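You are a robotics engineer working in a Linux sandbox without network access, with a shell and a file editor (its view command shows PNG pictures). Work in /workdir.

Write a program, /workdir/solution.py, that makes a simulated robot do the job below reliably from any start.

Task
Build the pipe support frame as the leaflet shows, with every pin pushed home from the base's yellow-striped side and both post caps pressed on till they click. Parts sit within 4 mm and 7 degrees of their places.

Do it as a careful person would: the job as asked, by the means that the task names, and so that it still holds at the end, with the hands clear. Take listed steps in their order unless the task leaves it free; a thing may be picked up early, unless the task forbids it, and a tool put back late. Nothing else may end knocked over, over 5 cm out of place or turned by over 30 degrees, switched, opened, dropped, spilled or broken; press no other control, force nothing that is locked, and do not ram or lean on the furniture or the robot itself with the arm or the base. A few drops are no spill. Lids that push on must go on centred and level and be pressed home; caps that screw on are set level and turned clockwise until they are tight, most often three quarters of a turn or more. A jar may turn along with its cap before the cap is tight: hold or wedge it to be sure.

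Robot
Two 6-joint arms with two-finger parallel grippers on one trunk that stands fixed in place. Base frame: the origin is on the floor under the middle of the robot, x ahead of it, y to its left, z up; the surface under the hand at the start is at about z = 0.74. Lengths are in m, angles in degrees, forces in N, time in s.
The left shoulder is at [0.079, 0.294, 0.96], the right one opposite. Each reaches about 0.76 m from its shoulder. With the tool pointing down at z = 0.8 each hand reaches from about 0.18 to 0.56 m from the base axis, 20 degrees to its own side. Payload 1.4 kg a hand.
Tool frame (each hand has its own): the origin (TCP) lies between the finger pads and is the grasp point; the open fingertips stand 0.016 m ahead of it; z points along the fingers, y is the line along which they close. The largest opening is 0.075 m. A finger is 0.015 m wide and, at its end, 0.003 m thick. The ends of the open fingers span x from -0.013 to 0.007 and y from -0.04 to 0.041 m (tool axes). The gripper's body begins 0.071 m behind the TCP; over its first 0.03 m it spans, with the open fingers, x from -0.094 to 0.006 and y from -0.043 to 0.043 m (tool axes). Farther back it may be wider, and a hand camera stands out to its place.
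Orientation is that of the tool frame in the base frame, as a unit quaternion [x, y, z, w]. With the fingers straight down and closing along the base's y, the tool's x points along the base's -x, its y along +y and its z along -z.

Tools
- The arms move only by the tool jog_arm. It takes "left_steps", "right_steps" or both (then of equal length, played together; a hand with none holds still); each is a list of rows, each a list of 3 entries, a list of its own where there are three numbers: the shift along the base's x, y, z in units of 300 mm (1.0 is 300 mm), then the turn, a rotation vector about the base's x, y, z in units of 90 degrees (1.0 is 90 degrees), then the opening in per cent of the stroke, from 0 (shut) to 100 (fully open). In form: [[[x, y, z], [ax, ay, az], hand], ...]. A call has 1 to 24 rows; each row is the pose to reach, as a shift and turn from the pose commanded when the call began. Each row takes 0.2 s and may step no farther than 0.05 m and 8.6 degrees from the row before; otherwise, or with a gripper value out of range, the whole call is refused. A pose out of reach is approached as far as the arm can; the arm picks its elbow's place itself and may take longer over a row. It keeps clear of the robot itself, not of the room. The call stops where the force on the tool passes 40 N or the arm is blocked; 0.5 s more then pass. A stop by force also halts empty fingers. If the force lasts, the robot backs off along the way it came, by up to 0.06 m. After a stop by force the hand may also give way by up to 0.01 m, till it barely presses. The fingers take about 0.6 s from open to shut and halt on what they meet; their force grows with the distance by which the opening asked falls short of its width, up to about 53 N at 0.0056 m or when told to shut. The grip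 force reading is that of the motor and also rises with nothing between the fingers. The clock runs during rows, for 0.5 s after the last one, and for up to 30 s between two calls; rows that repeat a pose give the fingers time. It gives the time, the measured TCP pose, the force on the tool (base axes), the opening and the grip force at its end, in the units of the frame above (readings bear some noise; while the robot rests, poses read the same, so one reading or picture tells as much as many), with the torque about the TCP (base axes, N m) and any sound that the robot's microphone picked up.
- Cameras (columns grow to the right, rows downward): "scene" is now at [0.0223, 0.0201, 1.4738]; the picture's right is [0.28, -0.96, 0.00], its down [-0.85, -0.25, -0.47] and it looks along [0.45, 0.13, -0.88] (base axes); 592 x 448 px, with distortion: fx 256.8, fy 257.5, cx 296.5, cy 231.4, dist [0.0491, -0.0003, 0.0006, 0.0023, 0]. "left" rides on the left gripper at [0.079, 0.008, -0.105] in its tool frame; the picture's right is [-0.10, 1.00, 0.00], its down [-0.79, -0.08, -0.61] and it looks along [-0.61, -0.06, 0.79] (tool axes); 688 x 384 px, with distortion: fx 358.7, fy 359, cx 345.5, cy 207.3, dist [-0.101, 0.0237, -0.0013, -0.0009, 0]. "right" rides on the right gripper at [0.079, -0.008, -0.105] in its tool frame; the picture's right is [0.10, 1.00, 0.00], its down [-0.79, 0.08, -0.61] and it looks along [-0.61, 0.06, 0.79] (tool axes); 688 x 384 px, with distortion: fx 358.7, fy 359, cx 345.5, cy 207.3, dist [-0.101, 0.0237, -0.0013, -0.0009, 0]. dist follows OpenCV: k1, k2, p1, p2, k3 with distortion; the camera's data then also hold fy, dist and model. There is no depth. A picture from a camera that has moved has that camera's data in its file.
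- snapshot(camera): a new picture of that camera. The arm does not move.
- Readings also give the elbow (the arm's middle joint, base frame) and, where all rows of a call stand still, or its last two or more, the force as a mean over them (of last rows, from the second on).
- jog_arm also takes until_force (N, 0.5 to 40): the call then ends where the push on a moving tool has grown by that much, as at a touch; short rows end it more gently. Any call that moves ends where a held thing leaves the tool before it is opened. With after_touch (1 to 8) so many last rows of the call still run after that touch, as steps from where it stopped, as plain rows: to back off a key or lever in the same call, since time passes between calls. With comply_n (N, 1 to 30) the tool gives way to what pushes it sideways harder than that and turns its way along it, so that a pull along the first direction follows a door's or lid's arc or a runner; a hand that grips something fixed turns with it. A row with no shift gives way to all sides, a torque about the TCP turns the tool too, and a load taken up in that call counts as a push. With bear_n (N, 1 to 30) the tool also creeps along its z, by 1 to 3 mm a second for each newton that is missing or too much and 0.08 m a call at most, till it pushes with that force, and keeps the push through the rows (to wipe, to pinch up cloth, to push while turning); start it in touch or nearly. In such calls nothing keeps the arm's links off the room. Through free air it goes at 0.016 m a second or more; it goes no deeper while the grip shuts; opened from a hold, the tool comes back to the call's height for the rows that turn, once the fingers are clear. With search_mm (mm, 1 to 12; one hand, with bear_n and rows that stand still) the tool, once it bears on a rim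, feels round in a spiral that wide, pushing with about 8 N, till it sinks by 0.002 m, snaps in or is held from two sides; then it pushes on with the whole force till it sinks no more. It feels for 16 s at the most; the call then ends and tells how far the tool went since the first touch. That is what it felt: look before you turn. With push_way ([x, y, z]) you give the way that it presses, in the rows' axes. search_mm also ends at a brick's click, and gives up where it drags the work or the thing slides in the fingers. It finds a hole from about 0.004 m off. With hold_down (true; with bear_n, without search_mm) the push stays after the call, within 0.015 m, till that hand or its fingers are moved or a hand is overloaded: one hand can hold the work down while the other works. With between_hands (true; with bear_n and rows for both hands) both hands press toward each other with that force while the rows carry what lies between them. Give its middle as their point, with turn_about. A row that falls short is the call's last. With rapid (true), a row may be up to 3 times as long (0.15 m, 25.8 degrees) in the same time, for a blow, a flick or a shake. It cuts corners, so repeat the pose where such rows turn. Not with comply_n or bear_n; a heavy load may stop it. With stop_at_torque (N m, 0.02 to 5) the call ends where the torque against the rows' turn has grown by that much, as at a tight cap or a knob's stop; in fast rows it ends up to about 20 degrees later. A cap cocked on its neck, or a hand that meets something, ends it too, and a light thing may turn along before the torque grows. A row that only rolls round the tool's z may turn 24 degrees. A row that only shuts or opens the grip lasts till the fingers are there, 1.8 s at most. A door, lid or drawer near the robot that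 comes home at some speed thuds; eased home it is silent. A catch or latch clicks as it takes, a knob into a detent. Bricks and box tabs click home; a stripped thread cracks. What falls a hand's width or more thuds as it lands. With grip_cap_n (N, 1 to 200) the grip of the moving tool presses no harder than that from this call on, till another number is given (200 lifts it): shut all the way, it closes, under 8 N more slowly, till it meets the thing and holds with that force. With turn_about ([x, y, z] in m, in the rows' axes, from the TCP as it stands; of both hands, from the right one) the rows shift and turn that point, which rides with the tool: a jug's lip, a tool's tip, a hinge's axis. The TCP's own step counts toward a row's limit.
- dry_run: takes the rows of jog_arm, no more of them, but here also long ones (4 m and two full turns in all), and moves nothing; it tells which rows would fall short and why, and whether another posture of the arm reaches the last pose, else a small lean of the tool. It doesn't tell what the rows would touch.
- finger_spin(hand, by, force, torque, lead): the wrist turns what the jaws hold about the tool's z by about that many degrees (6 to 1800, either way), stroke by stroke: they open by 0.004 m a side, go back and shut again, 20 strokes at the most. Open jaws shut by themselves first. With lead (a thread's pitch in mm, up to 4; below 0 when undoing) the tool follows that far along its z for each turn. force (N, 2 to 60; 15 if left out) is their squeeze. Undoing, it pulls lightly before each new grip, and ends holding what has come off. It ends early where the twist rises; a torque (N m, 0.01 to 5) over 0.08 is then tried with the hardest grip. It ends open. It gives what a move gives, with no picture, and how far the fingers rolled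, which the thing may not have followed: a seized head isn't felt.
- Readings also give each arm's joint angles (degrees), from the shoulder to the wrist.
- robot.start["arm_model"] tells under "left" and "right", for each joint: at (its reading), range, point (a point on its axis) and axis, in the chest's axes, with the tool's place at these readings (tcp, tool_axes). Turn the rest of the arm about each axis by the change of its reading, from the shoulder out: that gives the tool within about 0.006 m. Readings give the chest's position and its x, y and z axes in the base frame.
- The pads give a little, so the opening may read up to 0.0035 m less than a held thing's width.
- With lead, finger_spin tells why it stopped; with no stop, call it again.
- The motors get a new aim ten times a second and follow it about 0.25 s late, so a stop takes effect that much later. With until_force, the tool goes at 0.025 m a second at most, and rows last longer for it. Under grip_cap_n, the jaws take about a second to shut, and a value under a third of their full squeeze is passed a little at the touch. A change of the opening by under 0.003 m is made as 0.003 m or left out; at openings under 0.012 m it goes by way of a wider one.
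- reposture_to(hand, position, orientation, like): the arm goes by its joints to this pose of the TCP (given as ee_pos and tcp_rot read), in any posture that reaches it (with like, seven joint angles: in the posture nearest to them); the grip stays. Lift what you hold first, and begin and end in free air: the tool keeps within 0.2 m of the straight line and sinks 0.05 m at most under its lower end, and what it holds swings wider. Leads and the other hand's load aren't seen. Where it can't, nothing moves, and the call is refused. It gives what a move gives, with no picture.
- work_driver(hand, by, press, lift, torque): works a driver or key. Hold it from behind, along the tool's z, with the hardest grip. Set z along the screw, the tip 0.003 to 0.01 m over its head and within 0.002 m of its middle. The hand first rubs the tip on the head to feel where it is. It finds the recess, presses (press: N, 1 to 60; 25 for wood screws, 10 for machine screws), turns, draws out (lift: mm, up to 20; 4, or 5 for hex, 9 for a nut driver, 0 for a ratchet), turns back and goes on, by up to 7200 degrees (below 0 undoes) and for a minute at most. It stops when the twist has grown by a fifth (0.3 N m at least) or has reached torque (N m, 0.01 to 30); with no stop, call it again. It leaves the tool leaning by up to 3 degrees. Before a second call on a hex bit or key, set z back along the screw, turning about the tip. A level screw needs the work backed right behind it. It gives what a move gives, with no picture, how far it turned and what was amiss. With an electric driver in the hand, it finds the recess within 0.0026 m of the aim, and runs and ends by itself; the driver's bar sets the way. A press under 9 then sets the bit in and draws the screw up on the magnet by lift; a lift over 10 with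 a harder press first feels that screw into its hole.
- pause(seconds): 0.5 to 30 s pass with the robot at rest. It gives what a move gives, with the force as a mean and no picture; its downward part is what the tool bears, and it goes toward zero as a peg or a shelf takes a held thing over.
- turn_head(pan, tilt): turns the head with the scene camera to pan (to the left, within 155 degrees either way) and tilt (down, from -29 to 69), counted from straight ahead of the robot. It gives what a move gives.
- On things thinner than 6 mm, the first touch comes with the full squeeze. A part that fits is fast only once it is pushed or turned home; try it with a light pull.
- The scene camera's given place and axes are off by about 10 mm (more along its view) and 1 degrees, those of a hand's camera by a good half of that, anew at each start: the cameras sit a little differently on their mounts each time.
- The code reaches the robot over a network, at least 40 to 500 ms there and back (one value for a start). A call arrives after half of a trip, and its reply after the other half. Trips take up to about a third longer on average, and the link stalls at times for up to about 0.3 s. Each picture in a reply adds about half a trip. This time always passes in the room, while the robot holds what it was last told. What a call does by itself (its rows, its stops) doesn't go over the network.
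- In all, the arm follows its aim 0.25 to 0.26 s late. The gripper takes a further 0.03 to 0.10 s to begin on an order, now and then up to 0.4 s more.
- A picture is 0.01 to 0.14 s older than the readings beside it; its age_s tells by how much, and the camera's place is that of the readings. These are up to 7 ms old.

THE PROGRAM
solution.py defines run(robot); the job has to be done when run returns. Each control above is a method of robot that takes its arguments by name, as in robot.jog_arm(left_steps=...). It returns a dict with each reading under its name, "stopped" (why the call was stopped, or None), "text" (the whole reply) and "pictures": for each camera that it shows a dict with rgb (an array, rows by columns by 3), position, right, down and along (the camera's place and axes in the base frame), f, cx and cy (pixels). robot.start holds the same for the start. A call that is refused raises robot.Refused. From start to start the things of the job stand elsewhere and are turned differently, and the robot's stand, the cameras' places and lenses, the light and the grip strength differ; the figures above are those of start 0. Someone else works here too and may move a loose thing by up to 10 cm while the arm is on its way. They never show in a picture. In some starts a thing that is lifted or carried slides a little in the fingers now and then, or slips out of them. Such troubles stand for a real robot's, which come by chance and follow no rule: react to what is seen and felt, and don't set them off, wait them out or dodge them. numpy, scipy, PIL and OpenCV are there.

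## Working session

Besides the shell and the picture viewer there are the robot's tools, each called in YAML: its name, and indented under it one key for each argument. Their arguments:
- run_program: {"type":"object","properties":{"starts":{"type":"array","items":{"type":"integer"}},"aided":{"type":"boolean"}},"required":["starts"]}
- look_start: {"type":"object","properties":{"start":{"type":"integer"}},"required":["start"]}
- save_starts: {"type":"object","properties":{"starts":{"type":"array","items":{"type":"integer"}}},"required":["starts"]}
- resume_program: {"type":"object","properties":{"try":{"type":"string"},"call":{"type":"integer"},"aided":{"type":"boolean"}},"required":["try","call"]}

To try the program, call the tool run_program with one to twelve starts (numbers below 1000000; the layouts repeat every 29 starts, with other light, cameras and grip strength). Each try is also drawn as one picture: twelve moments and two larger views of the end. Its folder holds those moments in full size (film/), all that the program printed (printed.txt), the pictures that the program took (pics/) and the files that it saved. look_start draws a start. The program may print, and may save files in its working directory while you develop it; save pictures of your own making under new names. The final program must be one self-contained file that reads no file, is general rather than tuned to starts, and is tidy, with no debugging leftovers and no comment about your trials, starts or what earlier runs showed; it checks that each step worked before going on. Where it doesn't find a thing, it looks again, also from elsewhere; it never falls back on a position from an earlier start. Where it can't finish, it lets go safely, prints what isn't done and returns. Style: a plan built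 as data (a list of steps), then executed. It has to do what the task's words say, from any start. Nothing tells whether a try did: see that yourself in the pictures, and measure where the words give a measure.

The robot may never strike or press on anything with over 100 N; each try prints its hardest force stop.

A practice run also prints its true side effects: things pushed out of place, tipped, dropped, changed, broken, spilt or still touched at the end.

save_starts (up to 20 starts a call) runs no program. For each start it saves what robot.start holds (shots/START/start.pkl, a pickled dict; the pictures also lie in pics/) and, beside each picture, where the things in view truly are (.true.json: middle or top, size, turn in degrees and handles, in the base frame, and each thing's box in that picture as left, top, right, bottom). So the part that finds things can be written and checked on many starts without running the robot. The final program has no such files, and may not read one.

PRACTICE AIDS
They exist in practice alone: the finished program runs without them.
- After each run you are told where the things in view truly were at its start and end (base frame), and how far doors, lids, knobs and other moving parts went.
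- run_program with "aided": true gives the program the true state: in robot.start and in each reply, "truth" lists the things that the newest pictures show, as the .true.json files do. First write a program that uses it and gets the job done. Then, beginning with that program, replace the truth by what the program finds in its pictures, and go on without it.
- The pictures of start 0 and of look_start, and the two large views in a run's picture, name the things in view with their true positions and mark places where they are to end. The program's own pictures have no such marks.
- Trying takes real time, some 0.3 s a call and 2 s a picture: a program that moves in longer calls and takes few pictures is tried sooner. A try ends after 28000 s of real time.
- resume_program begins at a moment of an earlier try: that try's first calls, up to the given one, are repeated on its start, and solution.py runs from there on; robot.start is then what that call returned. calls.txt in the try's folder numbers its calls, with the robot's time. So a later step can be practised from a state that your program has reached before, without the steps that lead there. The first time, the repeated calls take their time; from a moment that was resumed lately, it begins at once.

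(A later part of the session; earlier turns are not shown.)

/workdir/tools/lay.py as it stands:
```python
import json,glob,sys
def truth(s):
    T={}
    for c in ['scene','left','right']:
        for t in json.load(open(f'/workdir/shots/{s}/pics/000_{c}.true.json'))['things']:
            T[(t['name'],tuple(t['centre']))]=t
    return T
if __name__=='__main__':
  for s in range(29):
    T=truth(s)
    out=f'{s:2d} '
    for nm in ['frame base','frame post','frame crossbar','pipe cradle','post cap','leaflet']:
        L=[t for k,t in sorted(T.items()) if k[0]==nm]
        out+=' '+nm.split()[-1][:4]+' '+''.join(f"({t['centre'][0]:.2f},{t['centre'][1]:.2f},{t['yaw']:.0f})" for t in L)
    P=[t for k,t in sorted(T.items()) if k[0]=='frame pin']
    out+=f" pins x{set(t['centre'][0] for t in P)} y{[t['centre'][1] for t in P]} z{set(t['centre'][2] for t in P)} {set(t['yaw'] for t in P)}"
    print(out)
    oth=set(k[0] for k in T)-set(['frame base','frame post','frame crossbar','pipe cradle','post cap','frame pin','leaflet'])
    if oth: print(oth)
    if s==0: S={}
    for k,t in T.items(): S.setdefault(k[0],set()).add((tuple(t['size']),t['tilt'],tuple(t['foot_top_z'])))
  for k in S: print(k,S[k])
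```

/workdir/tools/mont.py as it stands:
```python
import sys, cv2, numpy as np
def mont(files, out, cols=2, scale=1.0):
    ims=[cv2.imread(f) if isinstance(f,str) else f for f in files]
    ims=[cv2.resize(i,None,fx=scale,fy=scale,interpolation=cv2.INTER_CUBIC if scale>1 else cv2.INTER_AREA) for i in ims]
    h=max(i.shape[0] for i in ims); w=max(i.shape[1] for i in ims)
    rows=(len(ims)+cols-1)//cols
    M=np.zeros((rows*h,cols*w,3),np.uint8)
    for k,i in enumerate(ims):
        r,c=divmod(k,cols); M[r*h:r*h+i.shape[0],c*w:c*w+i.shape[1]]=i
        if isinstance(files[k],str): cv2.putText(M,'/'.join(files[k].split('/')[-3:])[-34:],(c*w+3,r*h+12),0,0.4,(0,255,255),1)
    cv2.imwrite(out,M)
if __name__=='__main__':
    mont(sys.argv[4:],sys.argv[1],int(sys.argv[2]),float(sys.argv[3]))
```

```bash
cd /workdir; python3 - <<'E'
import sys; sys.path.insert(0,'tools')
from lay import truth
import pickle
for s in range(29):
    T=truth(s)
    for k,t in T.items():
        if (k[0]=='frame post' and t['tilt']!=0) or (k[0]=='frame pin' and t['tilt']!=90) : print(s,t)
    d=pickle.load(open(f'shots/{s}/start.pkl','rb'))
    print(s,len(T),d['left_ee_pos'],d['left_tcp_rot'],d['right_ee_pos'],d['right_tcp_rot'],d['head pan, tilt'],d['pictures']['scene']['position'],d['pictures']['scene']['f'],d['pictures']['left']['f'],d['pictures']['right']['f'],d['chest position'])
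E
```

```text
0 16 [0.3465, 0.1926, 0.9608] [0.001, 1.0, 0.001, 0.003] [0.262, -0.0771, 0.9895] [-0.002, 1.0, -0.003, 0.0] [16.4, 62.1] [0.0223 0.0201 1.4738] 256.8 358.7 358.7 [-0.0001, -0.0001, 0.9599]
1 15 [0.2673, 0.0548, 0.9621] [0.002, 1.0, -0.003, -0.001] [0.3384, -0.2045, 0.9621] [-0.002, 1.0, 0.0, 0.002] [-9.7, 59.0] [ 0.0285 -0.0127  1.4778] 288.6 358.7 358.7 [-0.0001, -0.0001, 0.9599]
2 16 [0.3003, 0.1477, 1.0219] [0.002, 1.0, -0.001, 0.001] [0.3073, -0.1312, 1.0017] [-0.001, 1.0, -0.001, -0.001] [-4.1, 60.0] [ 0.028  -0.0053  1.4766] 231.4 358.7 358.7 [0.0, 0.0, 0.9601]
3 16 [0.3068, 0.1309, 1.0089] [0.001, 1.0, -0.002, -0.001] [0.2433, -0.4795, 0.9616] [-0.001, 1.0, -0.004, -0.002] [-5.7, 62.9] [ 0.0238 -0.007   1.4728] 257.2 358.7 358.7 [-0.0001, -0.0002, 0.96]
4 16 [0.3063, 0.1339, 0.9619] [0.002, 1.0, 0.001, 0.0] [0.3526, -0.1787, 0.9618] [-0.001, 1.0, -0.001, 0.001] [-4.1, 62.2] [ 0.0249 -0.0051  1.4736] 217.2 358.7 358.7 [0.0001, 0.0, 0.9599]
5 16 [0.3063, 0.1351, 0.9907] [0.001, 1.0, 0.001, 0.003] [0.3182, -0.1038, 0.9621] [-0.002, 1.0, 0.0, 0.003] [3.7, 62.7] [0.0242 0.0045 1.473 ] 297.3 358.7 358.7 [-0.0001, -0.0, 0.9599]
6 15 [0.3238, 0.082, 0.9609] [0.001, 1.0, -0.002, 0.0] [0.3117, -0.2432, 0.981] [-0.001, 1.0, -0.001, 0.0] [-13.6, 61.1] [ 0.0247 -0.0171  1.4751] 267.8 358.7 358.7 [0.0001, 0.0, 0.96]
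7 15 [0.3109, 0.1234, 0.9622] [0.001, 1.0, 0.002, 0.0] [0.3443, -0.1931, 0.962] [-0.001, 1.0, 0.002, 0.0] [4.0, 59.1] [0.0292 0.0053 1.4776] 291.9 358.7 358.7 [0.0, 0.0001, 0.9599]
8 16 [0.3069, 0.1313, 0.962] [0.001, 1.0, -0.002, 0.0] [0.2598, -0.0841, 1.0227] [-0.001, 1.0, 0.003, 0.0] [0.6, 59.9] [2.8300e-02 8.0000e-04 1.4766e+00] 289.6 358.7 358.7 [0.0001, -0.0, 0.9599]
9 16 [0.3237, 0.2268, 0.9622] [0.001, 1.0, 0.0, 0.001] [0.3199, -0.0952, 0.9622] [-0.001, 1.0, 0.003, 0.0] [1.7, 64.8] [0.0213 0.0019 1.4706] 283.1 358.7 358.7 [-0.0, -0.0001, 0.96]
10 {'name': 'frame post', 'centre': [0.634, 0.18, 0.799], 'size': [0.03, 0.03, 0.19], 'yaw': -11.0, 'tilt': 59, 'foot_top_z': [0.738, 0.861], 'box': [578, 269, 654, 403]}
10 16 [0.2862, 0.427, 0.9614] [-0.001, 1.0, 0.003, -0.002] [0.33, -0.2178, 0.9617] [-0.001, 1.0, 0.001, 0.002] [-10.2, 60.3] [ 0.0266 -0.0131  1.4761] 303.1 358.7 358.7 [-0.0, -0.0001, 0.9599]
11 16 [0.3082, 0.1279, 0.9904] [0.002, 1.0, -0.003, 0.001] [0.3223, -0.0888, 0.9621] [-0.002, 1.0, 0.0, 0.001] [9.4, 62.2] [0.0241 0.0116 1.4737] 293.6 358.7 358.7 [0.0, 0.0, 0.9599]
12 16 [0.3042, 0.1369, 0.9967] [0.001, 1.0, -0.001, -0.001] [0.3064, -0.1326, 0.962] [-0.001, 1.0, 0.001, -0.001] [0.6, 62.3] [2.5000e-02 8.0000e-04 1.4736e+00] 218.7 358.7 358.7 [0.0, 0.0, 0.96]
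13 15 [0.2858, 0.171, 1.019] [0.001, 1.0, -0.004, -0.002] [0.2714, -0.0361, 0.9963] [-0.002, 1.0, 0.002, 0.003] [9.1, 59.5] [0.0279 0.0118 1.4771] 301.9 358.7 358.7 [-0.0001, -0.0001, 0.96]
14 16 [0.2665, 0.4552, 0.9611] [-0.001, 1.0, 0.003, -0.001] [0.255, -0.4696, 0.9615] [0.002, 1.0, -0.004, 0.0] [-7.0, 61.9] [ 0.0249 -0.0087  1.474 ] 241.6 358.7 358.7 [0.0001, 0.0002, 0.96]
15 {'name': 'frame post', 'centre': [0.379, 0.313, 0.761], 'size': [0.03, 0.03, 0.19], 'yaw': 61.0, 'tilt': 90, 'foot_top_z': [0.746, 0.776]}
15 {'name': 'frame pin', 'centre': [0.306, 0.282, 0.758], 'size': [0.018, 0.018, 0.084], 'yaw': -93.0, 'tilt': 75, 'foot_top_z': [0.737, 0.78]}
15 16 [0.2956, 0.4036, 0.961] [0.0, 1.0, 0.005, -0.002] [0.2972, -0.2595, 0.9618] [-0.001, 1.0, 0.002, 0.0] [-6.7, 65.7] [ 0.0197 -0.0077  1.4695] 301.0 358.7 358.7 [-0.0, -0.0001, 0.9601]
16 16 [0.3121, 0.1216, 0.9618] [0.002, 1.0, 0.0, 0.003] [0.3391, -0.2036, 0.9619] [-0.001, 1.0, -0.001, 0.001] [0.3, 61.5] [2.6100e-02 4.0000e-04 1.4745e+00] 300.3 358.7 358.7 [0.0, -0.0003, 0.96]
17 16 [0.3745, 0.2063, 0.9618] [0.001, 1.0, 0.001, 0.001] [0.2654, -0.0651, 1.0033] [-0.001, 1.0, 0.0, 0.0] [12.7, 63.5] [0.0215 0.0152 1.4721] 272.9 358.7 358.7 [-0.0001, 0.0001, 0.96]
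18 15 [0.3219, 0.0921, 0.9618] [0.001, 1.0, 0.0, 0.003] [0.2406, -0.4859, 0.9622] [0.002, 1.0, -0.004, -0.002] [11.2, 57.0] [0.0307 0.0152 1.4805] 247.4 358.7 358.7 [0.0, -0.0001, 0.9598]
19 16 [0.3187, 0.1033, 0.9611] [0.001, 1.0, 0.0, 0.002] [0.3028, -0.1424, 0.9612] [-0.001, 1.0, 0.0, 0.002] [3.6, 61.4] [0.0261 0.0045 1.4747] 246.8 358.7 358.7 [-0.0001, -0.0001, 0.9602]
20 16 [0.3112, 0.1206, 0.9612] [0.001, 1.0, -0.003, 0.0] [0.3025, -0.1404, 1.0181] [-0.002, 1.0, 0.002, 0.0] [-1.2, 62.8] [ 0.0242 -0.0016  1.4729] 227.4 358.7 358.7 [-0.0, -0.0001, 0.9598]
21 16 [0.3699, 0.2924, 0.9609] [0.0, 1.0, 0.004, 0.003] [0.2692, -0.0489, 0.9981] [-0.002, 1.0, 0.001, 0.002] [8.6, 61.6] [0.0251 0.0107 1.4744] 278.7 358.7 358.7 [-0.0, 0.0001, 0.9601]
22 16 [0.2668, 0.0621, 0.9618] [0.001, 1.0, -0.001, 0.002] [0.3424, -0.197, 0.9622] [-0.001, 1.0, -0.002, 0.0] [-1.4, 62.8] [ 0.0242 -0.0017  1.4729] 261.1 358.7 358.7 [-0.0001, -0.0002, 0.9599]
23 16 [0.3125, 0.1163, 0.9609] [0.001, 1.0, -0.002, -0.002] [0.3183, -0.1019, 0.9615] [0.0, 1.0, 0.003, 0.0] [-4.4, 62.4] [ 0.0246 -0.0054  1.4734] 251.1 358.7 358.7 [0.0001, -0.0001, 0.9601]
24 16 [0.262, 0.0785, 0.9824] [0.002, 1.0, 0.001, 0.002] [0.2838, -0.1763, 0.9974] [-0.001, 1.0, 0.002, 0.0] [-6.2, 62.4] [ 0.0244 -0.0077  1.4734] 262.4 358.7 358.7 [-0.0, -0.0, 0.96]
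25 16 [0.318, 0.1057, 0.9844] [0.001, 1.0, 0.001, 0.002] [0.3503, -0.1831, 0.9609] [-0.001, 1.0, 0.003, 0.003] [2.6, 60.5] [0.0274 0.0034 1.4758] 277.8 358.7 358.7 [0.0001, 0.0001, 0.96]
26 15 [0.3064, 0.1344, 0.9962] [0.002, 1.0, 0.001, 0.001] [0.3034, -0.1402, 1.0035] [0.0, 1.0, 0.005, 0.002] [0.7, 58.1] [3.070e-02 1.000e-03 1.479e+00] 251.1 358.7 358.7 [0.0002, -0.0001, 0.9601]
27 16 [0.248, 0.4783, 1.0192] [-0.002, 1.0, 0.006, 0.0] [0.264, -0.0693, 1.0034] [-0.001, 1.0, 0.003, 0.0] [12.3, 59.1] [0.0277 0.016  1.4777] 302.7 358.7 358.7 [0.0, 0.0001, 0.96]
28 16 [0.2993, 0.1491, 1.0008] [0.001, 1.0, 0.001, 0.001] [0.3252, -0.0795, 0.9614] [-0.002, 1.0, -0.001, 0.003] [-7.4, 55.8] [ 0.0331 -0.0103  1.4821] 233.8 358.7 358.7 [-0.0001, 0.0001, 0.96]
```

```bash
cd /workdir; python3 tools/mont.py view/a.png 3 1 shots/10/pics/000_{scene,left,right}.png shots/15/pics/000_{scene,left,right}.png
```

```text
(no output)
```

View /workdir/view/a.png

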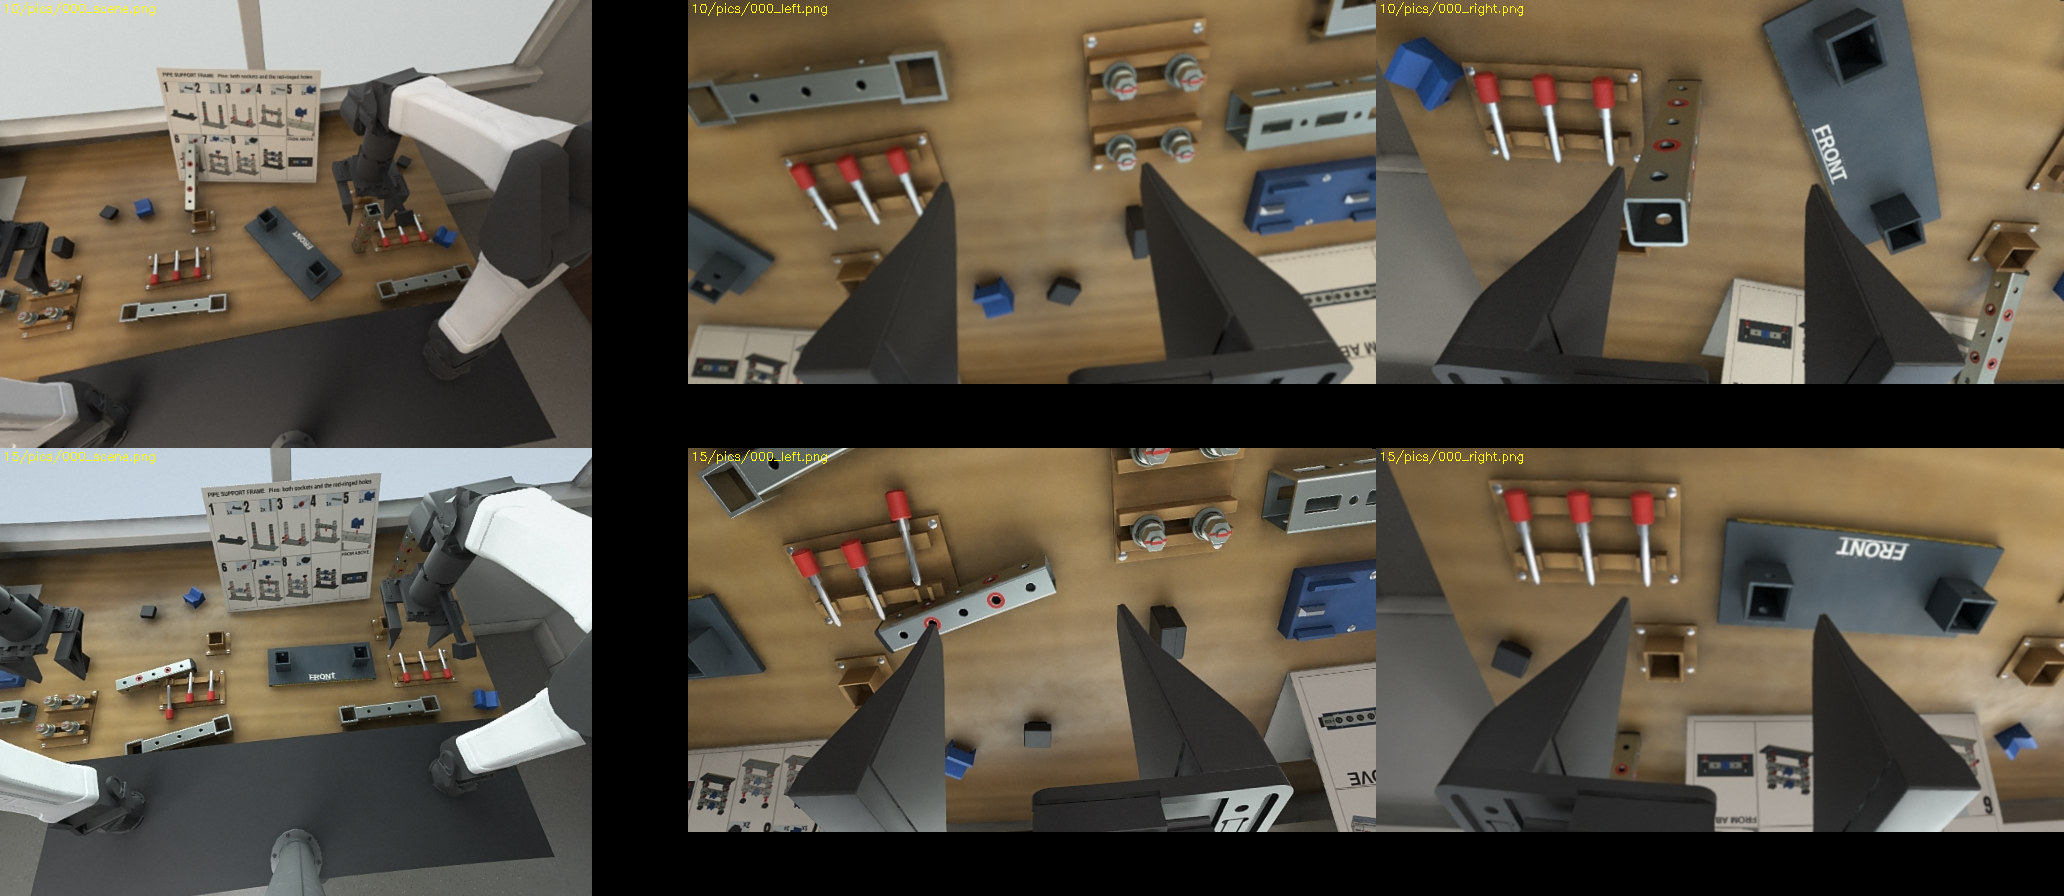

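```bash
cd /workdir; cat > tools/explib.py <<'E'
import numpy as np, pickle, time
from scipy.spatial.transform import Rotation as Rot
DOWN=Rot.from_quat([0,1,0,0]).as_matrix()
def rv(v): return Rot.from_rotvec(np.radians(v)).as_matrix()
class X:
    def __init__(s,robot):
        s.r=robot; s.last=robot.start; s.log=[]
        s.cmd={h:(np.array(s.last[h+'_ee_pos']),Rot.from_quat(s.last[h+'_tcp_rot']).as_matrix()) for h in('left','right')}
        s.g={'left':100,'right':100}
    def keep(s,tag,r):
        s.log.append((tag,r)); 
        if 'left_ee_pos' in r: s.last=r
        return r
    def save(s): pickle.dump(s.log,open('log.pkl','wb'))
    def go(s,h,p,R=None,g=None,step=0.04,ang=8,hold=1,**kw):
        p0,R0=s.cmd[h]; p=np.array(p,float); R=R0 if R is None else R
        if g is not None: s.g[h]=g
        w=Rot.from_matrix(R@R0.T).as_rotvec(degrees=True)
        n=int(max(1,np.ceil(np.linalg.norm(p-p0)/step),np.ceil(np.linalg.norm(w)/ang)))
        k0=0
        while k0<n:
            k1=min(n,k0+22)
            rows=[[list((p-p0)*(k-k0)/n/0.3),list(w*(k-k0)/n/90),s.g[h]] for k in range(k0+1,k1+1)]
            if k1==n: rows+= [rows[-1]]*hold
            r=s.keep('go',s.r.jog_arm(**{h+'_steps':rows},**kw)); k0=k1
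            if r['stopped']: print('STOP',r['stopped']); break
        s.cmd[h]=(p,R)
        m=np.array(r[h+'_ee_pos']); e=Rot.from_matrix(Rot.from_quat(r[h+'_tcp_rot']).as_matrix()@R.T).as_rotvec(degrees=True)
        print(h,'t',r['time_s'],'cmd',p.round(4),'err',((m-p)*1000).round(1),e.round(1),'F',r[h+'_wrist_force'],'w',r[h+'_width'],r[h+'_gripper_force'],'q',r[h+'_joint angles'],list(r['pictures']) if 'pictures' in r else None)
        return r
    def snap(s,c): return s.keep('snap',s.r.snapshot(camera=c))
E
cat tools/explib.py > solution.py; cat >> solution.py <<'E'
def run(robot):
    x=X(robot)
    print(robot.start.get('truth'))
    r=x.go('left',[0.30,0.40,1.05])
    print(r['text']); print(r.keys())
    x.go('right',[0.26,-0.08,1.05])
    x.go('right',[0.26,-0.40,1.05])
    r=x.keep('head',robot.turn_head(pan=5,tilt=55)); print(r['text'])
    r=x.snap('scene'); print(r['text'],r.keys())
    R=rv([0,0,-9])@rv([0,-35,0])@DOWN
    x.go('left',[0.42,0.15,1.05],R)
    for y,z in [(0.15,1.02),(0.02,1.02),(-0.03,1.02)]:
        x.go('left',[0.47,y,z],R); x.snap('left')
    for y,z in [(0.2,0.99),(0.12,0.99),(0.04,0.99),(-0.04,0.99),(-0.04,0.90),(0.04,0.90),(0.12,0.90),(0.2,0.90)]:
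        x.go('left',[0.545+0.15*(y-0.05),y,z],R); x.snap('left')
    x.save()
E
```

```text
(no output)
```

run_program:
  starts: [0]
  aided: true

```text
start 0: the program ran to its end; ended at 34 s after 28 calls; force stops 0; side effects: none; picture: runs/004_start0/film.png
truly, at the start (base frame, m): frame base middle [0.395, 0.111, 0.768], turned -85.0 degrees; frame post middle [0.61, 0.325, 0.835], turned -10.0 degrees; frame pin middle [0.338, 0.432, 0.763], turned -90.0 degrees; frame pin middle [0.338, 0.38, 0.763], turned -90.0 degrees; frame pin middle [0.338, 0.328, 0.763], turned -90.0 degrees; frame crossbar middle [0.22, 0.391, 0.755], turned -92.0 degrees; pipe cradle middle [0.5, 0.008, 0.755], turned -98.0 degrees; frame post middle [0.277, 0.049, 0.835], turned -22.0 degrees; frame pin middle [0.338, -0.168, 0.763], turned -90.0 degrees; frame pin middle [0.338, -0.22, 0.763], turned -90.0 degrees; frame pin middle [0.338, -0.272, 0.763], turned -90.0 degrees; frame crossbar middle [0.192, -0.169, 0.755], turned -87.0 degrees; pipe cradle middle [0.494, -0.285, 0.755], turned 135.0 degrees; post cap middle [0.512, 0.415, 0.751], turned 144.0 degrees; post cap middle [0.291, -0.072, 0.751], turned 92.0 degrees; leaflet middle [0.689, 0.051, 0.873], turned -99.0 degrees
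truly, at the end (base frame, m): frame base middle [0.395, 0.111, 0.768], turned -85.0 degrees; frame post middle [0.61, 0.325, 0.835], turned -10.0 degrees; frame pin middle [0.338, 0.432, 0.763], turned -90.0 degrees; frame pin middle [0.338, 0.38, 0.763], turned -90.0 degrees; frame pin middle [0.338, 0.328, 0.763], turned -90.0 degrees; frame crossbar middle [0.22, 0.391, 0.755], turned -92.0 degrees; pipe cradle middle [0.5, 0.008, 0.755], turned -98.0 degrees; frame post middle [0.277, 0.049, 0.835], turned -22.0 degrees; frame pin middle [0.338, -0.168, 0.763], turned -90.0 degrees; frame pin middle [0.338, -0.22, 0.763], turned -90.0 degrees; frame pin middle [0.338, -0.272, 0.763], turned -90.0 degrees; frame crossbar middle [0.192, -0.169, 0.755], turned -87.0 degrees; pipe cradle middle [0.494, -0.285, 0.755], turned 135.0 degrees; post cap middle [0.512, 0.415, 0.751], turned 144.0 degrees; post cap middle [0.291, -0.072, 0.751], turned 92.0 degrees; leaflet middle [0.689, 0.051, 0.873], turned -99.0 degrees
angles: [-12.6, 6.6, 0.0, 85.2, 87.1, 90.3, -12.6]
left_elbow: [0.1091, 0.311, 1.2221]
right_ee_pos: [0.2602, -0.4014, 1.0273]
right_tcp_rot: [-0.001, 1.0, -0.003, 0.0]
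right_wrist_force: [-1.3, 1.4, -1.7]
right_ft_torque: [-0.03, -0.02, -0.02]
right_width: 0.0749
right_gripper_force: 0.0
right_joint angles: [-22.3, -1.0, 0.0, 94.8, 86.1, 90.3, -22.3]
right_elbow: [0.074, -0.3061, 1.2239]
chest position: [-0.0001, -0.0001, 0.9599]
chest axes: [[1.0, 0.0, 0.0], [0.0, 1.0, 0.0], [0.0, 0.0, 1.0]]
head pan, tilt: [5.0, 54.9]
taken dict_keys(['stopped', 'text', 'taken', 'truth', 'pictures'])
left t 10.2 cmd [0.42 0.15 1.05] err [  9.8 -34.5 -15.4] [ 0.2 -0.  -0.2] F [-2.5, 2.0, -2.0] w 0.0749 0.1 q [29.4, 10.4, 0.0, 84.7, 51.8, 101.6, 16.7] []
left t 11.7 cmd [0.47 0.15 1.02] err [  8.9 -32.3 -15.8] [ 0.2 -0.   0.3] F [-3.7, 2.3, -1.8] w 0.0749 0.0 q [25.8, 19.3, 0.0, 80.3, 46.6, 99.9, 14.0] []
left t 14.0 cmd [0.47 0.02 1.02] err [  9.6 -34.7 -12.7] [-0.1 -0.4 -0.3] F [-4.6, 3.9, -2.6] w 0.0749 0.0 q [40.2, 40.2, 0.0, 47.4, 60.9, 107.3, 26.1] []
left t 16.1 cmd [ 0.47 -0.03  1.02] err [  7.1 -25.6 -19.4] [ 0.2  0.1 -0.3] F [-3.1, 2.8, -1.1] w 0.0749 0.0 q [44.0, 57.2, 0.0, 17.4, 75.7, 109.2, 29.6] []
left t 19.0 cmd [0.5675 0.2    0.99  ] err [  7.  -25.2 -17.5] [ 0.1 -0.3  0.3] F [-3.8, 1.1, -1.0] w 0.0749 0.0 q [14.3, 36.2, 0.0, 62.8, 45.9, 93.3, 4.5] []
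left t 21.2 cmd [0.5555 0.12   0.99  ] err [  8.3 -26.3 -16.5] [-0.1 -0.4 -0.3] F [-5.7, 3.2, -2.5] w 0.0749 0.0 q [23.9, 41.3, 0.0, 54.0, 50.2, 98.4, 12.0] []
left t 23.4 cmd [0.5435 0.04   0.99  ] err [  6.7 -25.9 -20.2] [-0.1 -0.2 -0.3] F [-5.6, 3.0, -2.5] w 0.0749 0.1 q [32.6, 53.3, 0.0, 33.0, 60.9, 103.2, 19.5] []
left t 24.9 cmd [ 0.5315 -0.04    0.99  ] err [ 17.7  34.3 -15.1] [-0.6 -1.1 -0.2] F [-3.0, 2.2, -0.3] w 0.0749 0.1 q [34.6, 61.0, 0.0, 17.1, 68.3, 104.3, 21.2] []
left t 27.1 cmd [ 0.5315 -0.04    0.9   ] err [ 14.7  34.5 -16.8] [-0.2 -0.3 -0.1] F [5.9, -3.3, 1.0] w 0.0749 0.0 q [34.7, 52.0, 0.0, 55.3, 40.2, 104.4, 21.4] []
left t 29.3 cmd [0.5435 0.04   0.9   ] err [ 14.4  35.  -18.3] [ 0.2 -0.   0.3] F [4.0, -2.4, 0.0] w 0.0749 0.1 q [26.3, 43.3, 0.0, 71.3, 31.7, 100.1, 14.4] []
left t 31.5 cmd [0.5555 0.12   0.9   ] err [ 14.1  35.1 -17.3] [ 0.2 -0.1  0.3] F [4.1, -2.3, -0.1] w 0.0749 0.0 q [16.8, 38.4, 0.0, 79.5, 27.3, 94.7, 6.6] []
left t 33.7 cmd [0.5675 0.2    0.9   ] err [ 13.6  35.9 -17.5] [ 0.2 -0.   0.3] F [0.6, 0.2, -0.7] w 0.0749 0.1 q [6.9, 37.2, 0.0, 81.6, 26.1, 89.1, -1.6] []
```

```bash
cd /workdir; ls runs/004_start0 runs/004_start0/pics; cut -c1-400 runs/004_start0/printed.txt | head -70; cat runs/004_start0/calls.txt | cut -c1-300
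```

```text
runs/004_start0:
calls.txt
film
film.png
log.pkl
pics
printed.txt
solution.py

runs/004_start0/pics:
000_left.json
000_left.png
000_right.json
000_right.png
000_scene.json
000_scene.png
006_scene.json
006_scene.png
009_left.json
009_left.png
012_left.json
012_left.png
014_left.json
014_left.png
016_left.json
016_left.png
019_left.json
019_left.png
021_left.json
021_left.png
024_left.json
024_left.png
026_left.json
026_left.png
028_left.json
028_left.png
031_left.json
031_left.png
033_left.json
033_left.png
[{'name': 'frame base', 'centre': [0.395, 0.111, 0.768], 'size': [0.28, 0.11, 0.057], 'yaw': -85.0, 'tilt': 0, 'foot_top_z': [0.74, 0.797]}, {'name': 'frame post', 'centre': [0.61, 0.325, 0.835], 'size': [0.03, 0.03, 0.19], 'yaw': -10.0, 'tilt': 0, 'foot_top_z': [0.74, 0.93]}, {'name': 'frame pin', 'centre': [0.338, 0.432, 0.763], 'size': [0.018, 0.018, 0.084], 'yaw': -90.0, 'tilt': 90, 'foot_top_
left t 1.9 cmd [0.3  0.4  1.05] err [ 10.2 -33.3 -16.7] [ 0.5 -0.7  0.1] F [0.5, 0.4, -1.7] w 0.0749 0.1 q [-12.6, 6.6, 0.0, 85.3, 87.1, 90.4, -12.6] []
time_s: 1.9
left_ee_pos: [0.3102, 0.3667, 1.0333]
left_tcp_rot: [0.0, 1.0, 0.005, 0.009]
left_wrist_force: [0.5, 0.4, -1.7]
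left_ft_torque: [0.08, -0.1, 0.02]
left_width: 0.0749
left_gripper_force: 0.1
left_joint angles: [-12.6, 6.6, 0.0, 85.3, 87.1, 90.4, -12.6]
left_elbow: [0.1091, 0.311, 1.2221]
left hand out of reach, approached as far as the arm can: row 6 (row 6: joint 4 at its end (1 is at the shoulder); short by 0.039 m and 0.0 degrees)
right_ee_pos: [0.262, -0.077, 0.9896]
right_tcp_rot: [-0.002, 1.0, -0.003, 0.0]
right_wrist_force: [-0.4, -0.3, 0.3]
right_ft_torque: [-0.02, -0.01, 0.01]
right_width: 0.0749
right_gripper_force: 0.0
right_joint angles: [42.3, 13.4, 0.0, 87.4, 79.4, 90.3, 42.1]
right_elbow: [0.12, -0.2451, 1.2171]
left joints allow a turn about the tool's z of: [110.0, -140.0]
chest position: [-0.0001, -0.0001, 0.9599]
chest axes: [[1.0, 0.0, 0.0], [0.0, 1.0, 0.0], [0.0, 0.0, 1.0]]
head pan, tilt: [16.4, 62.1]
dict_keys(['stopped', 'text', 'time_s', 'left_ee_pos', 'left_tcp_rot', 'left_wrist_force', 'left_ft_torque', 'left_width', 'left_gripper_force', 'left_joint angles', 'left_elbow', 'left hand out of reach, approached as far as the arm can', 'right_ee_pos', 'right_tcp_rot', 'right_wrist_force', 'right_ft_torque', 'right_width', 'right_gripper_force', 'right_joint angles', 'right_elbow', "left joints
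right t 3.2 cmd [ 0.26 -0.08  1.05] err [  0.8   0.4 -23.5] [ 0.1 -0.2  0. ] F [-2.8, -1.3, -1.5] w 0.0749 0.1 q [42.2, 13.7, 0.0, 78.5, 87.8, 90.3, 42.0] []
right t 5.8 cmd [ 0.26 -0.4   1.05] err [  0.2  -1.4 -22.7] [ 0.  -0.  -0.1] F [-3.1, 1.2, -2.0] w 0.0749 0.1 q [-22.3, -1.0, 0.0, 94.8, 86.1, 90.3, -22.4] []
time_s: 7.3
left_ee_pos: [0.3103, 0.3666, 1.0335]
left_tcp_rot: [0.0, 1.0, 0.005, 0.009]
left_wrist_force: [-0.6, -0.9, -0.9]
left_ft_torque: [0.09, -0.12, 0.03]
left_width: 0.0749
left_gripper_force: 0.1
left_joint angles: [-12.6, 6.6, 0.0, 85.2, 87.1, 90.3, -12.6]
left_elbow: [0.1091, 0.311, 1.2221]
right_ee_pos: [0.2602, -0.4014, 1.0273]
right_tcp_rot: [-0.001, 1.0, -0.003, 0.0]
right_wrist_force: [-1.3, 1.4, -1.7]
right_ft_torque: [-0.03, -0.02, -0.02]
right_width: 0.0749
right_gripper_force: 0.0
right_joint angles: [-22.3, -1.0, 0.0, 94.8, 86.1, 90.3, -22.3]
right_elbow: [0.074, -0.3061, 1.2239]
chest position: [-0.0001, -0.0001, 0.9599]
chest axes: [[1.0, 0.0, 0.0], [0.0, 1.0, 0.0], [0.0, 0.0, 1.0]]
head pan, tilt: [5.0, 54.9]
taken dict_keys(['stopped', 'text', 'taken', 'truth', 'pictures'])
left t 10.2 cmd [0.42 0.15 1.05] err [  9.8 -34.5 -15.4] [ 0.2 -0.  -0.2] F [-2.5, 2.0, -2.0] w 0.0749 0.1 q [29.4, 10.4, 0.0, 84.7, 51.8, 101.6, 16.7] []
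left t 11.7 cmd [0.47 0.15 1.02] err [  8.9 -32.3 -15.8] [ 0.2 -0.   0.3] F [-3.7, 2.3, -1.8] w 0.0749 0.0 q [25.8, 19.3, 0.0, 80.3, 46.6, 99.9, 14.0] []
left t 14.0 cmd [0.47 0.02 1.02] err [  9.6 -34.7 -12.7] [-0.1 -0.4 -0.3] F [-4.6, 3.9, -2.6] w 0.0749 0.0 q [40.2, 40.2, 0.0, 47.4, 60.9, 107.3, 26.1] []
left t 16.1 cmd [ 0.47 -0.03  1.02] err [  7.1 -25.6 -19.4] [ 0.2  0.1 -0.3] F [-3.1, 2.8, -1.1] w 0.0749 0.0 q [44.0, 57.2, 0.0, 17.4, 75.7, 109.2, 29.6] []
left t 19.0 cmd [0.5675 0.2    0.99  ] err [  7.  -25.2 -17.5] [ 0.1 -0.3  0.3] F [-3.8, 1.1, -1.0] w 0.0749 0.0 q [14.3, 36.2, 0.0, 62.8, 45.9, 93.3, 4.5] []
left t 21.2 cmd [0.5555 0.12   0.99  ] err [  8.3 -26.3 -16.5] [-0.1 -0.4 -0.3] F [-5.7, 3.2, -2.5] w 0.0749 0.0 q [23.9, 41.3, 0.0, 54.0, 50.2, 98.4, 12.0] []
left t 23.4 cmd [0.5435 0.04   0.99  ] err [  6.7 -25.9 -20.2] [-0.1 -0.2 -0.3] F [-5.6, 3.0, -2.5] w 0.0749 0.1 q [32.6, 53.3, 0.0, 33.0, 60.9, 103.2, 19.5] []
left t 24.9 cmd [ 0.5315 -0.04    0.99  ] err [ 17.7  34.3 -15.1] [-0.6 -1.1 -0.2] F [-3.0, 2.2, -0.3] w 0.0749 0.1 q [34.6, 61.0, 0.0, 17.1, 68.3, 104.3, 21.2] []
left t 27.1 cmd [ 0.5315 -0.04    0.9   ] err [ 14.7  34.5 -16.8] [-0.2 -0.3 -0.1] F [5.9, -3.3, 1.0] w 0.0749 0.0 q [34.7, 52.0, 0.0, 55.3, 40.2, 104.4, 21.4] []
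left t 29.3 cmd [0.5435 0.04   0.9   ] err [ 14.4  35.  -18.3] [ 0.2 -0.   0.3] F [4.0, -2.4, 0.0] w 0.0749 0.1 q [26.3, 43.3, 0.0, 71.3, 31.7, 100.1, 14.4] []
left t 31.5 cmd [0.5555 0.12   0.9   ] err [ 14.1  35.1 -17.3] [ 0.2 -0.1  0.3] F [4.1, -2.3, -0.1] w 0.0749 0.0 q [16.8, 38.4, 0.0, 79.5, 27.3, 94.7, 6.6] []
left t 33.7 cmd [0.5675 0.2    0.9   ] err [ 13.6  35.9 -17.5] [ 0.2 -0.   0.3] F [0.6, 0.2, -0.7] w 0.0749 0.1 q [6.9, 37.2, 0.0, 81.6, 26.1, 89.1, -1.6] []
1 1.9 s jog_arm
2 3.2 s jog_arm
3 5.8 s jog_arm
4 7.3 s turn_head
5 7.6 s snapshot
6 10.2 s jog_arm
7 11.7 s jog_arm
8 12.0 s snapshot
9 14.0 s jog_arm
10 14.4 s snapshot
11 16.1 s jog_arm
12 16.4 s snapshot
13 19.0 s jog_arm
14 19.4 s snapshot
15 21.2 s jog_arm
16 21.5 s snapshot
17 23.4 s jog_arm
18 23.7 s snapshot
19 24.9 s jog_arm
20 25.3 s snapshot
21 27.1 s jog_arm
22 27.4 s snapshot
23 29.3 s jog_arm
24 29.6 s snapshot
25 31.5 s jog_arm
26 31.8 s snapshot
27 33.7 s jog_arm
28 34.0 s snapshot
```

View /workdir/runs/004_start0/film.png

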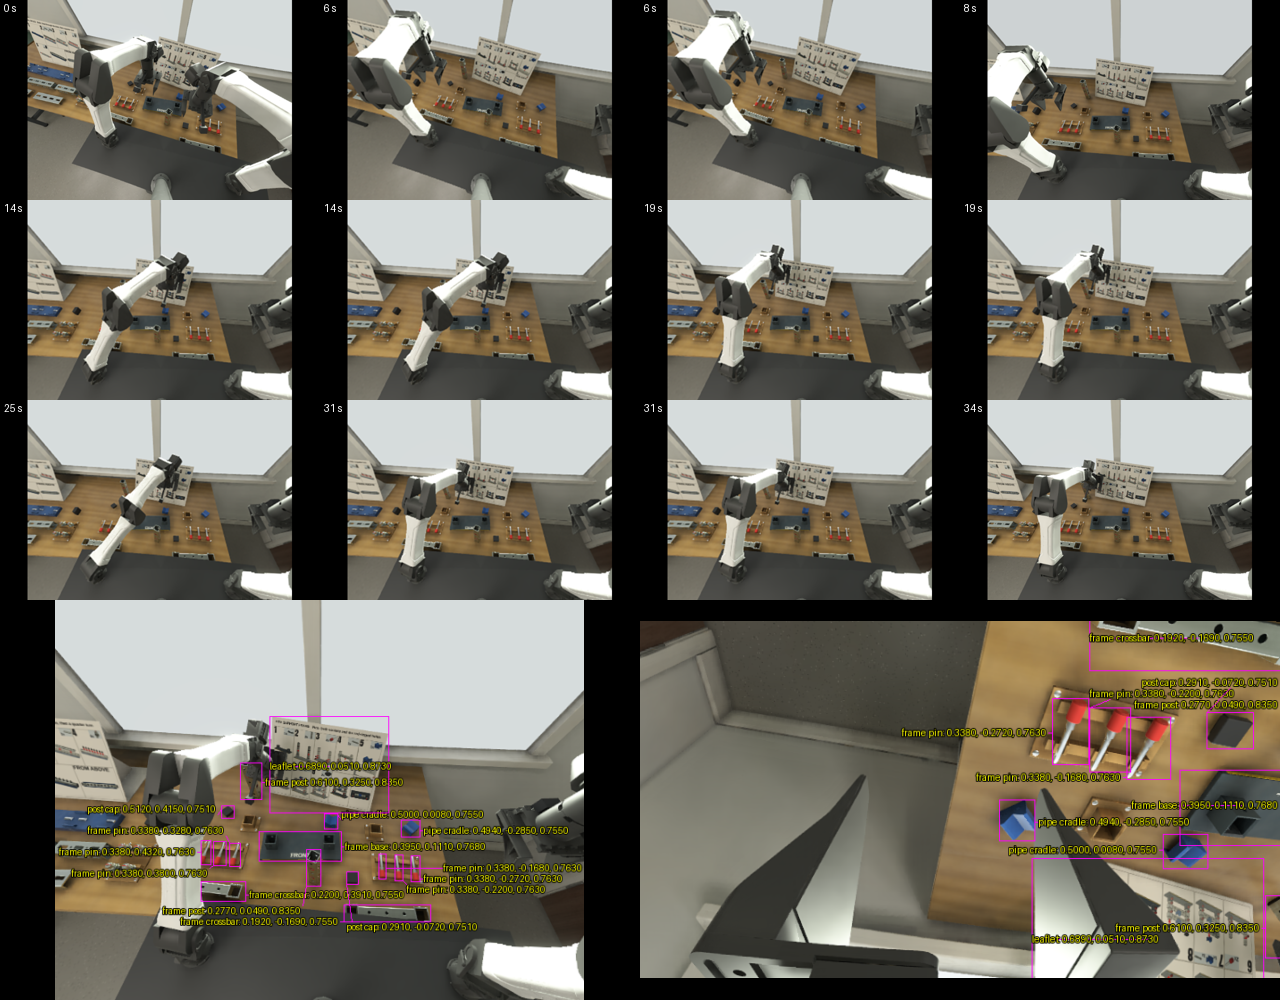

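```bash
cd /workdir; python3 - <<'E'
import cv2,sys
sys.path.insert(0,'tools')
from mont import mont
mont([cv2.imread(f'runs/004_start0/pics/{k:03d}_left.png')[::-1,::-1].copy() for k in (9,12,14,16,19,21,24,26,28,31,33)],'view/a.png',3,1)
E
```

```text
(no output)
```

View /workdir/view/a.png

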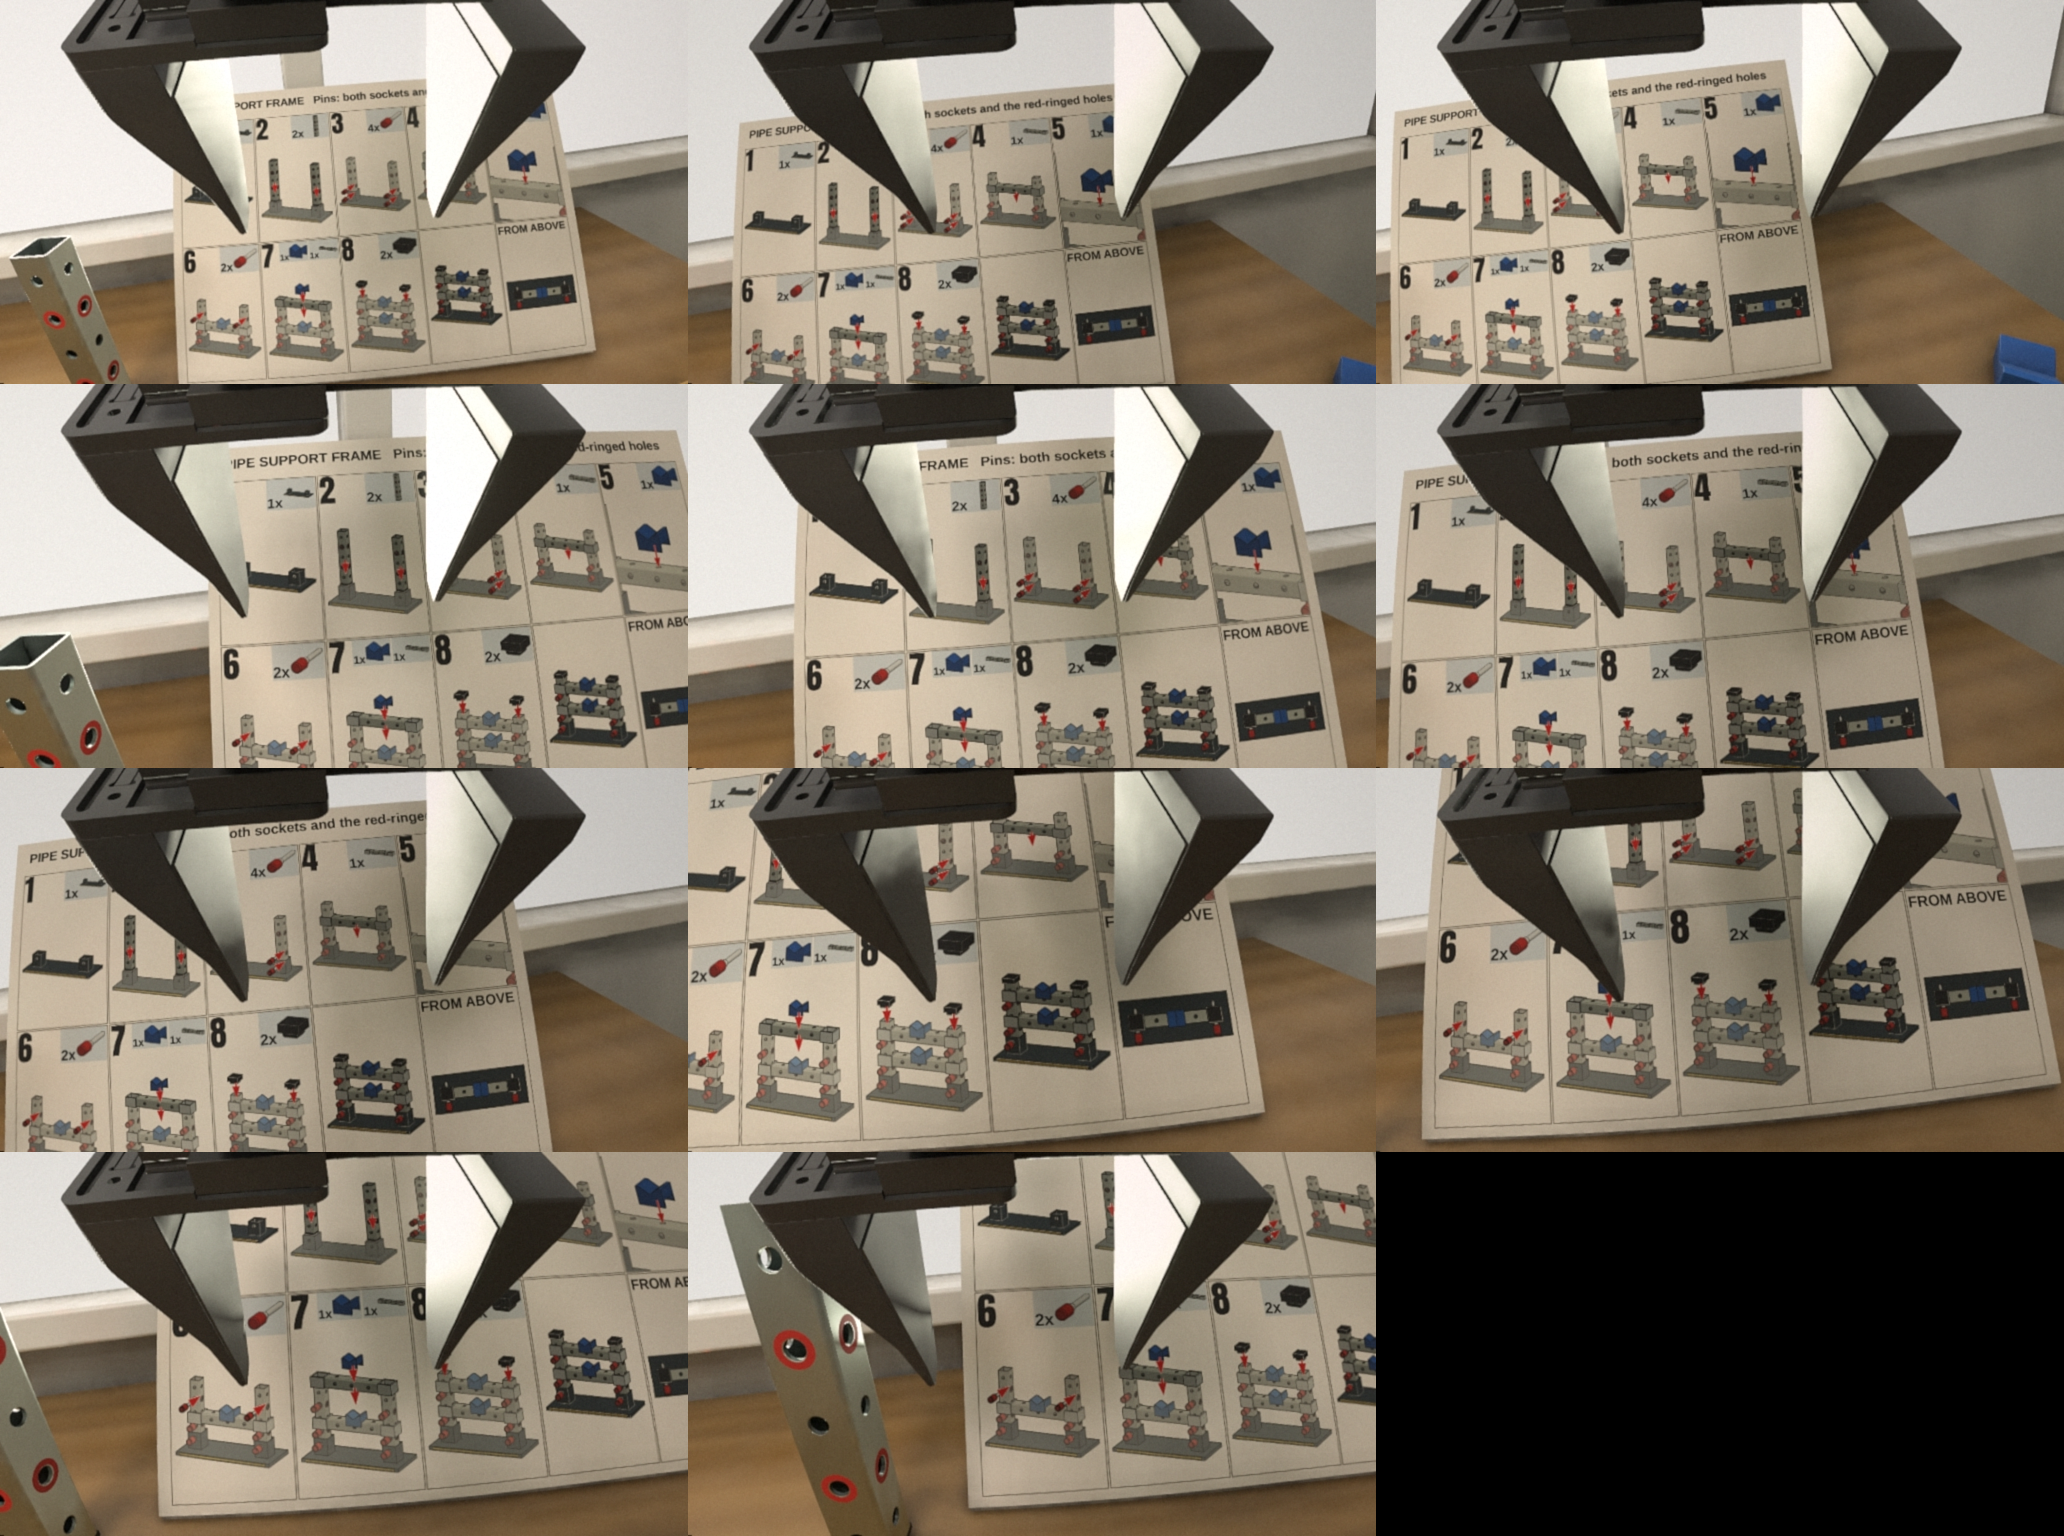

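```bash
cd /workdir; python3 - <<'E'
import cv2,sys
sys.path.insert(0,'tools')
from mont import mont
I=lambda k:cv2.imread(f'runs/004_start0/pics/{k:03d}_left.png')[::-1,::-1].copy()
mont([I(26)[160:360,290:560],I(26)[190:390,40:310],I(19)[70:270,430:688],I(24)[60:260,210:480]],'view/a.png',2,3.5)
E
```

```text
(no output)
```

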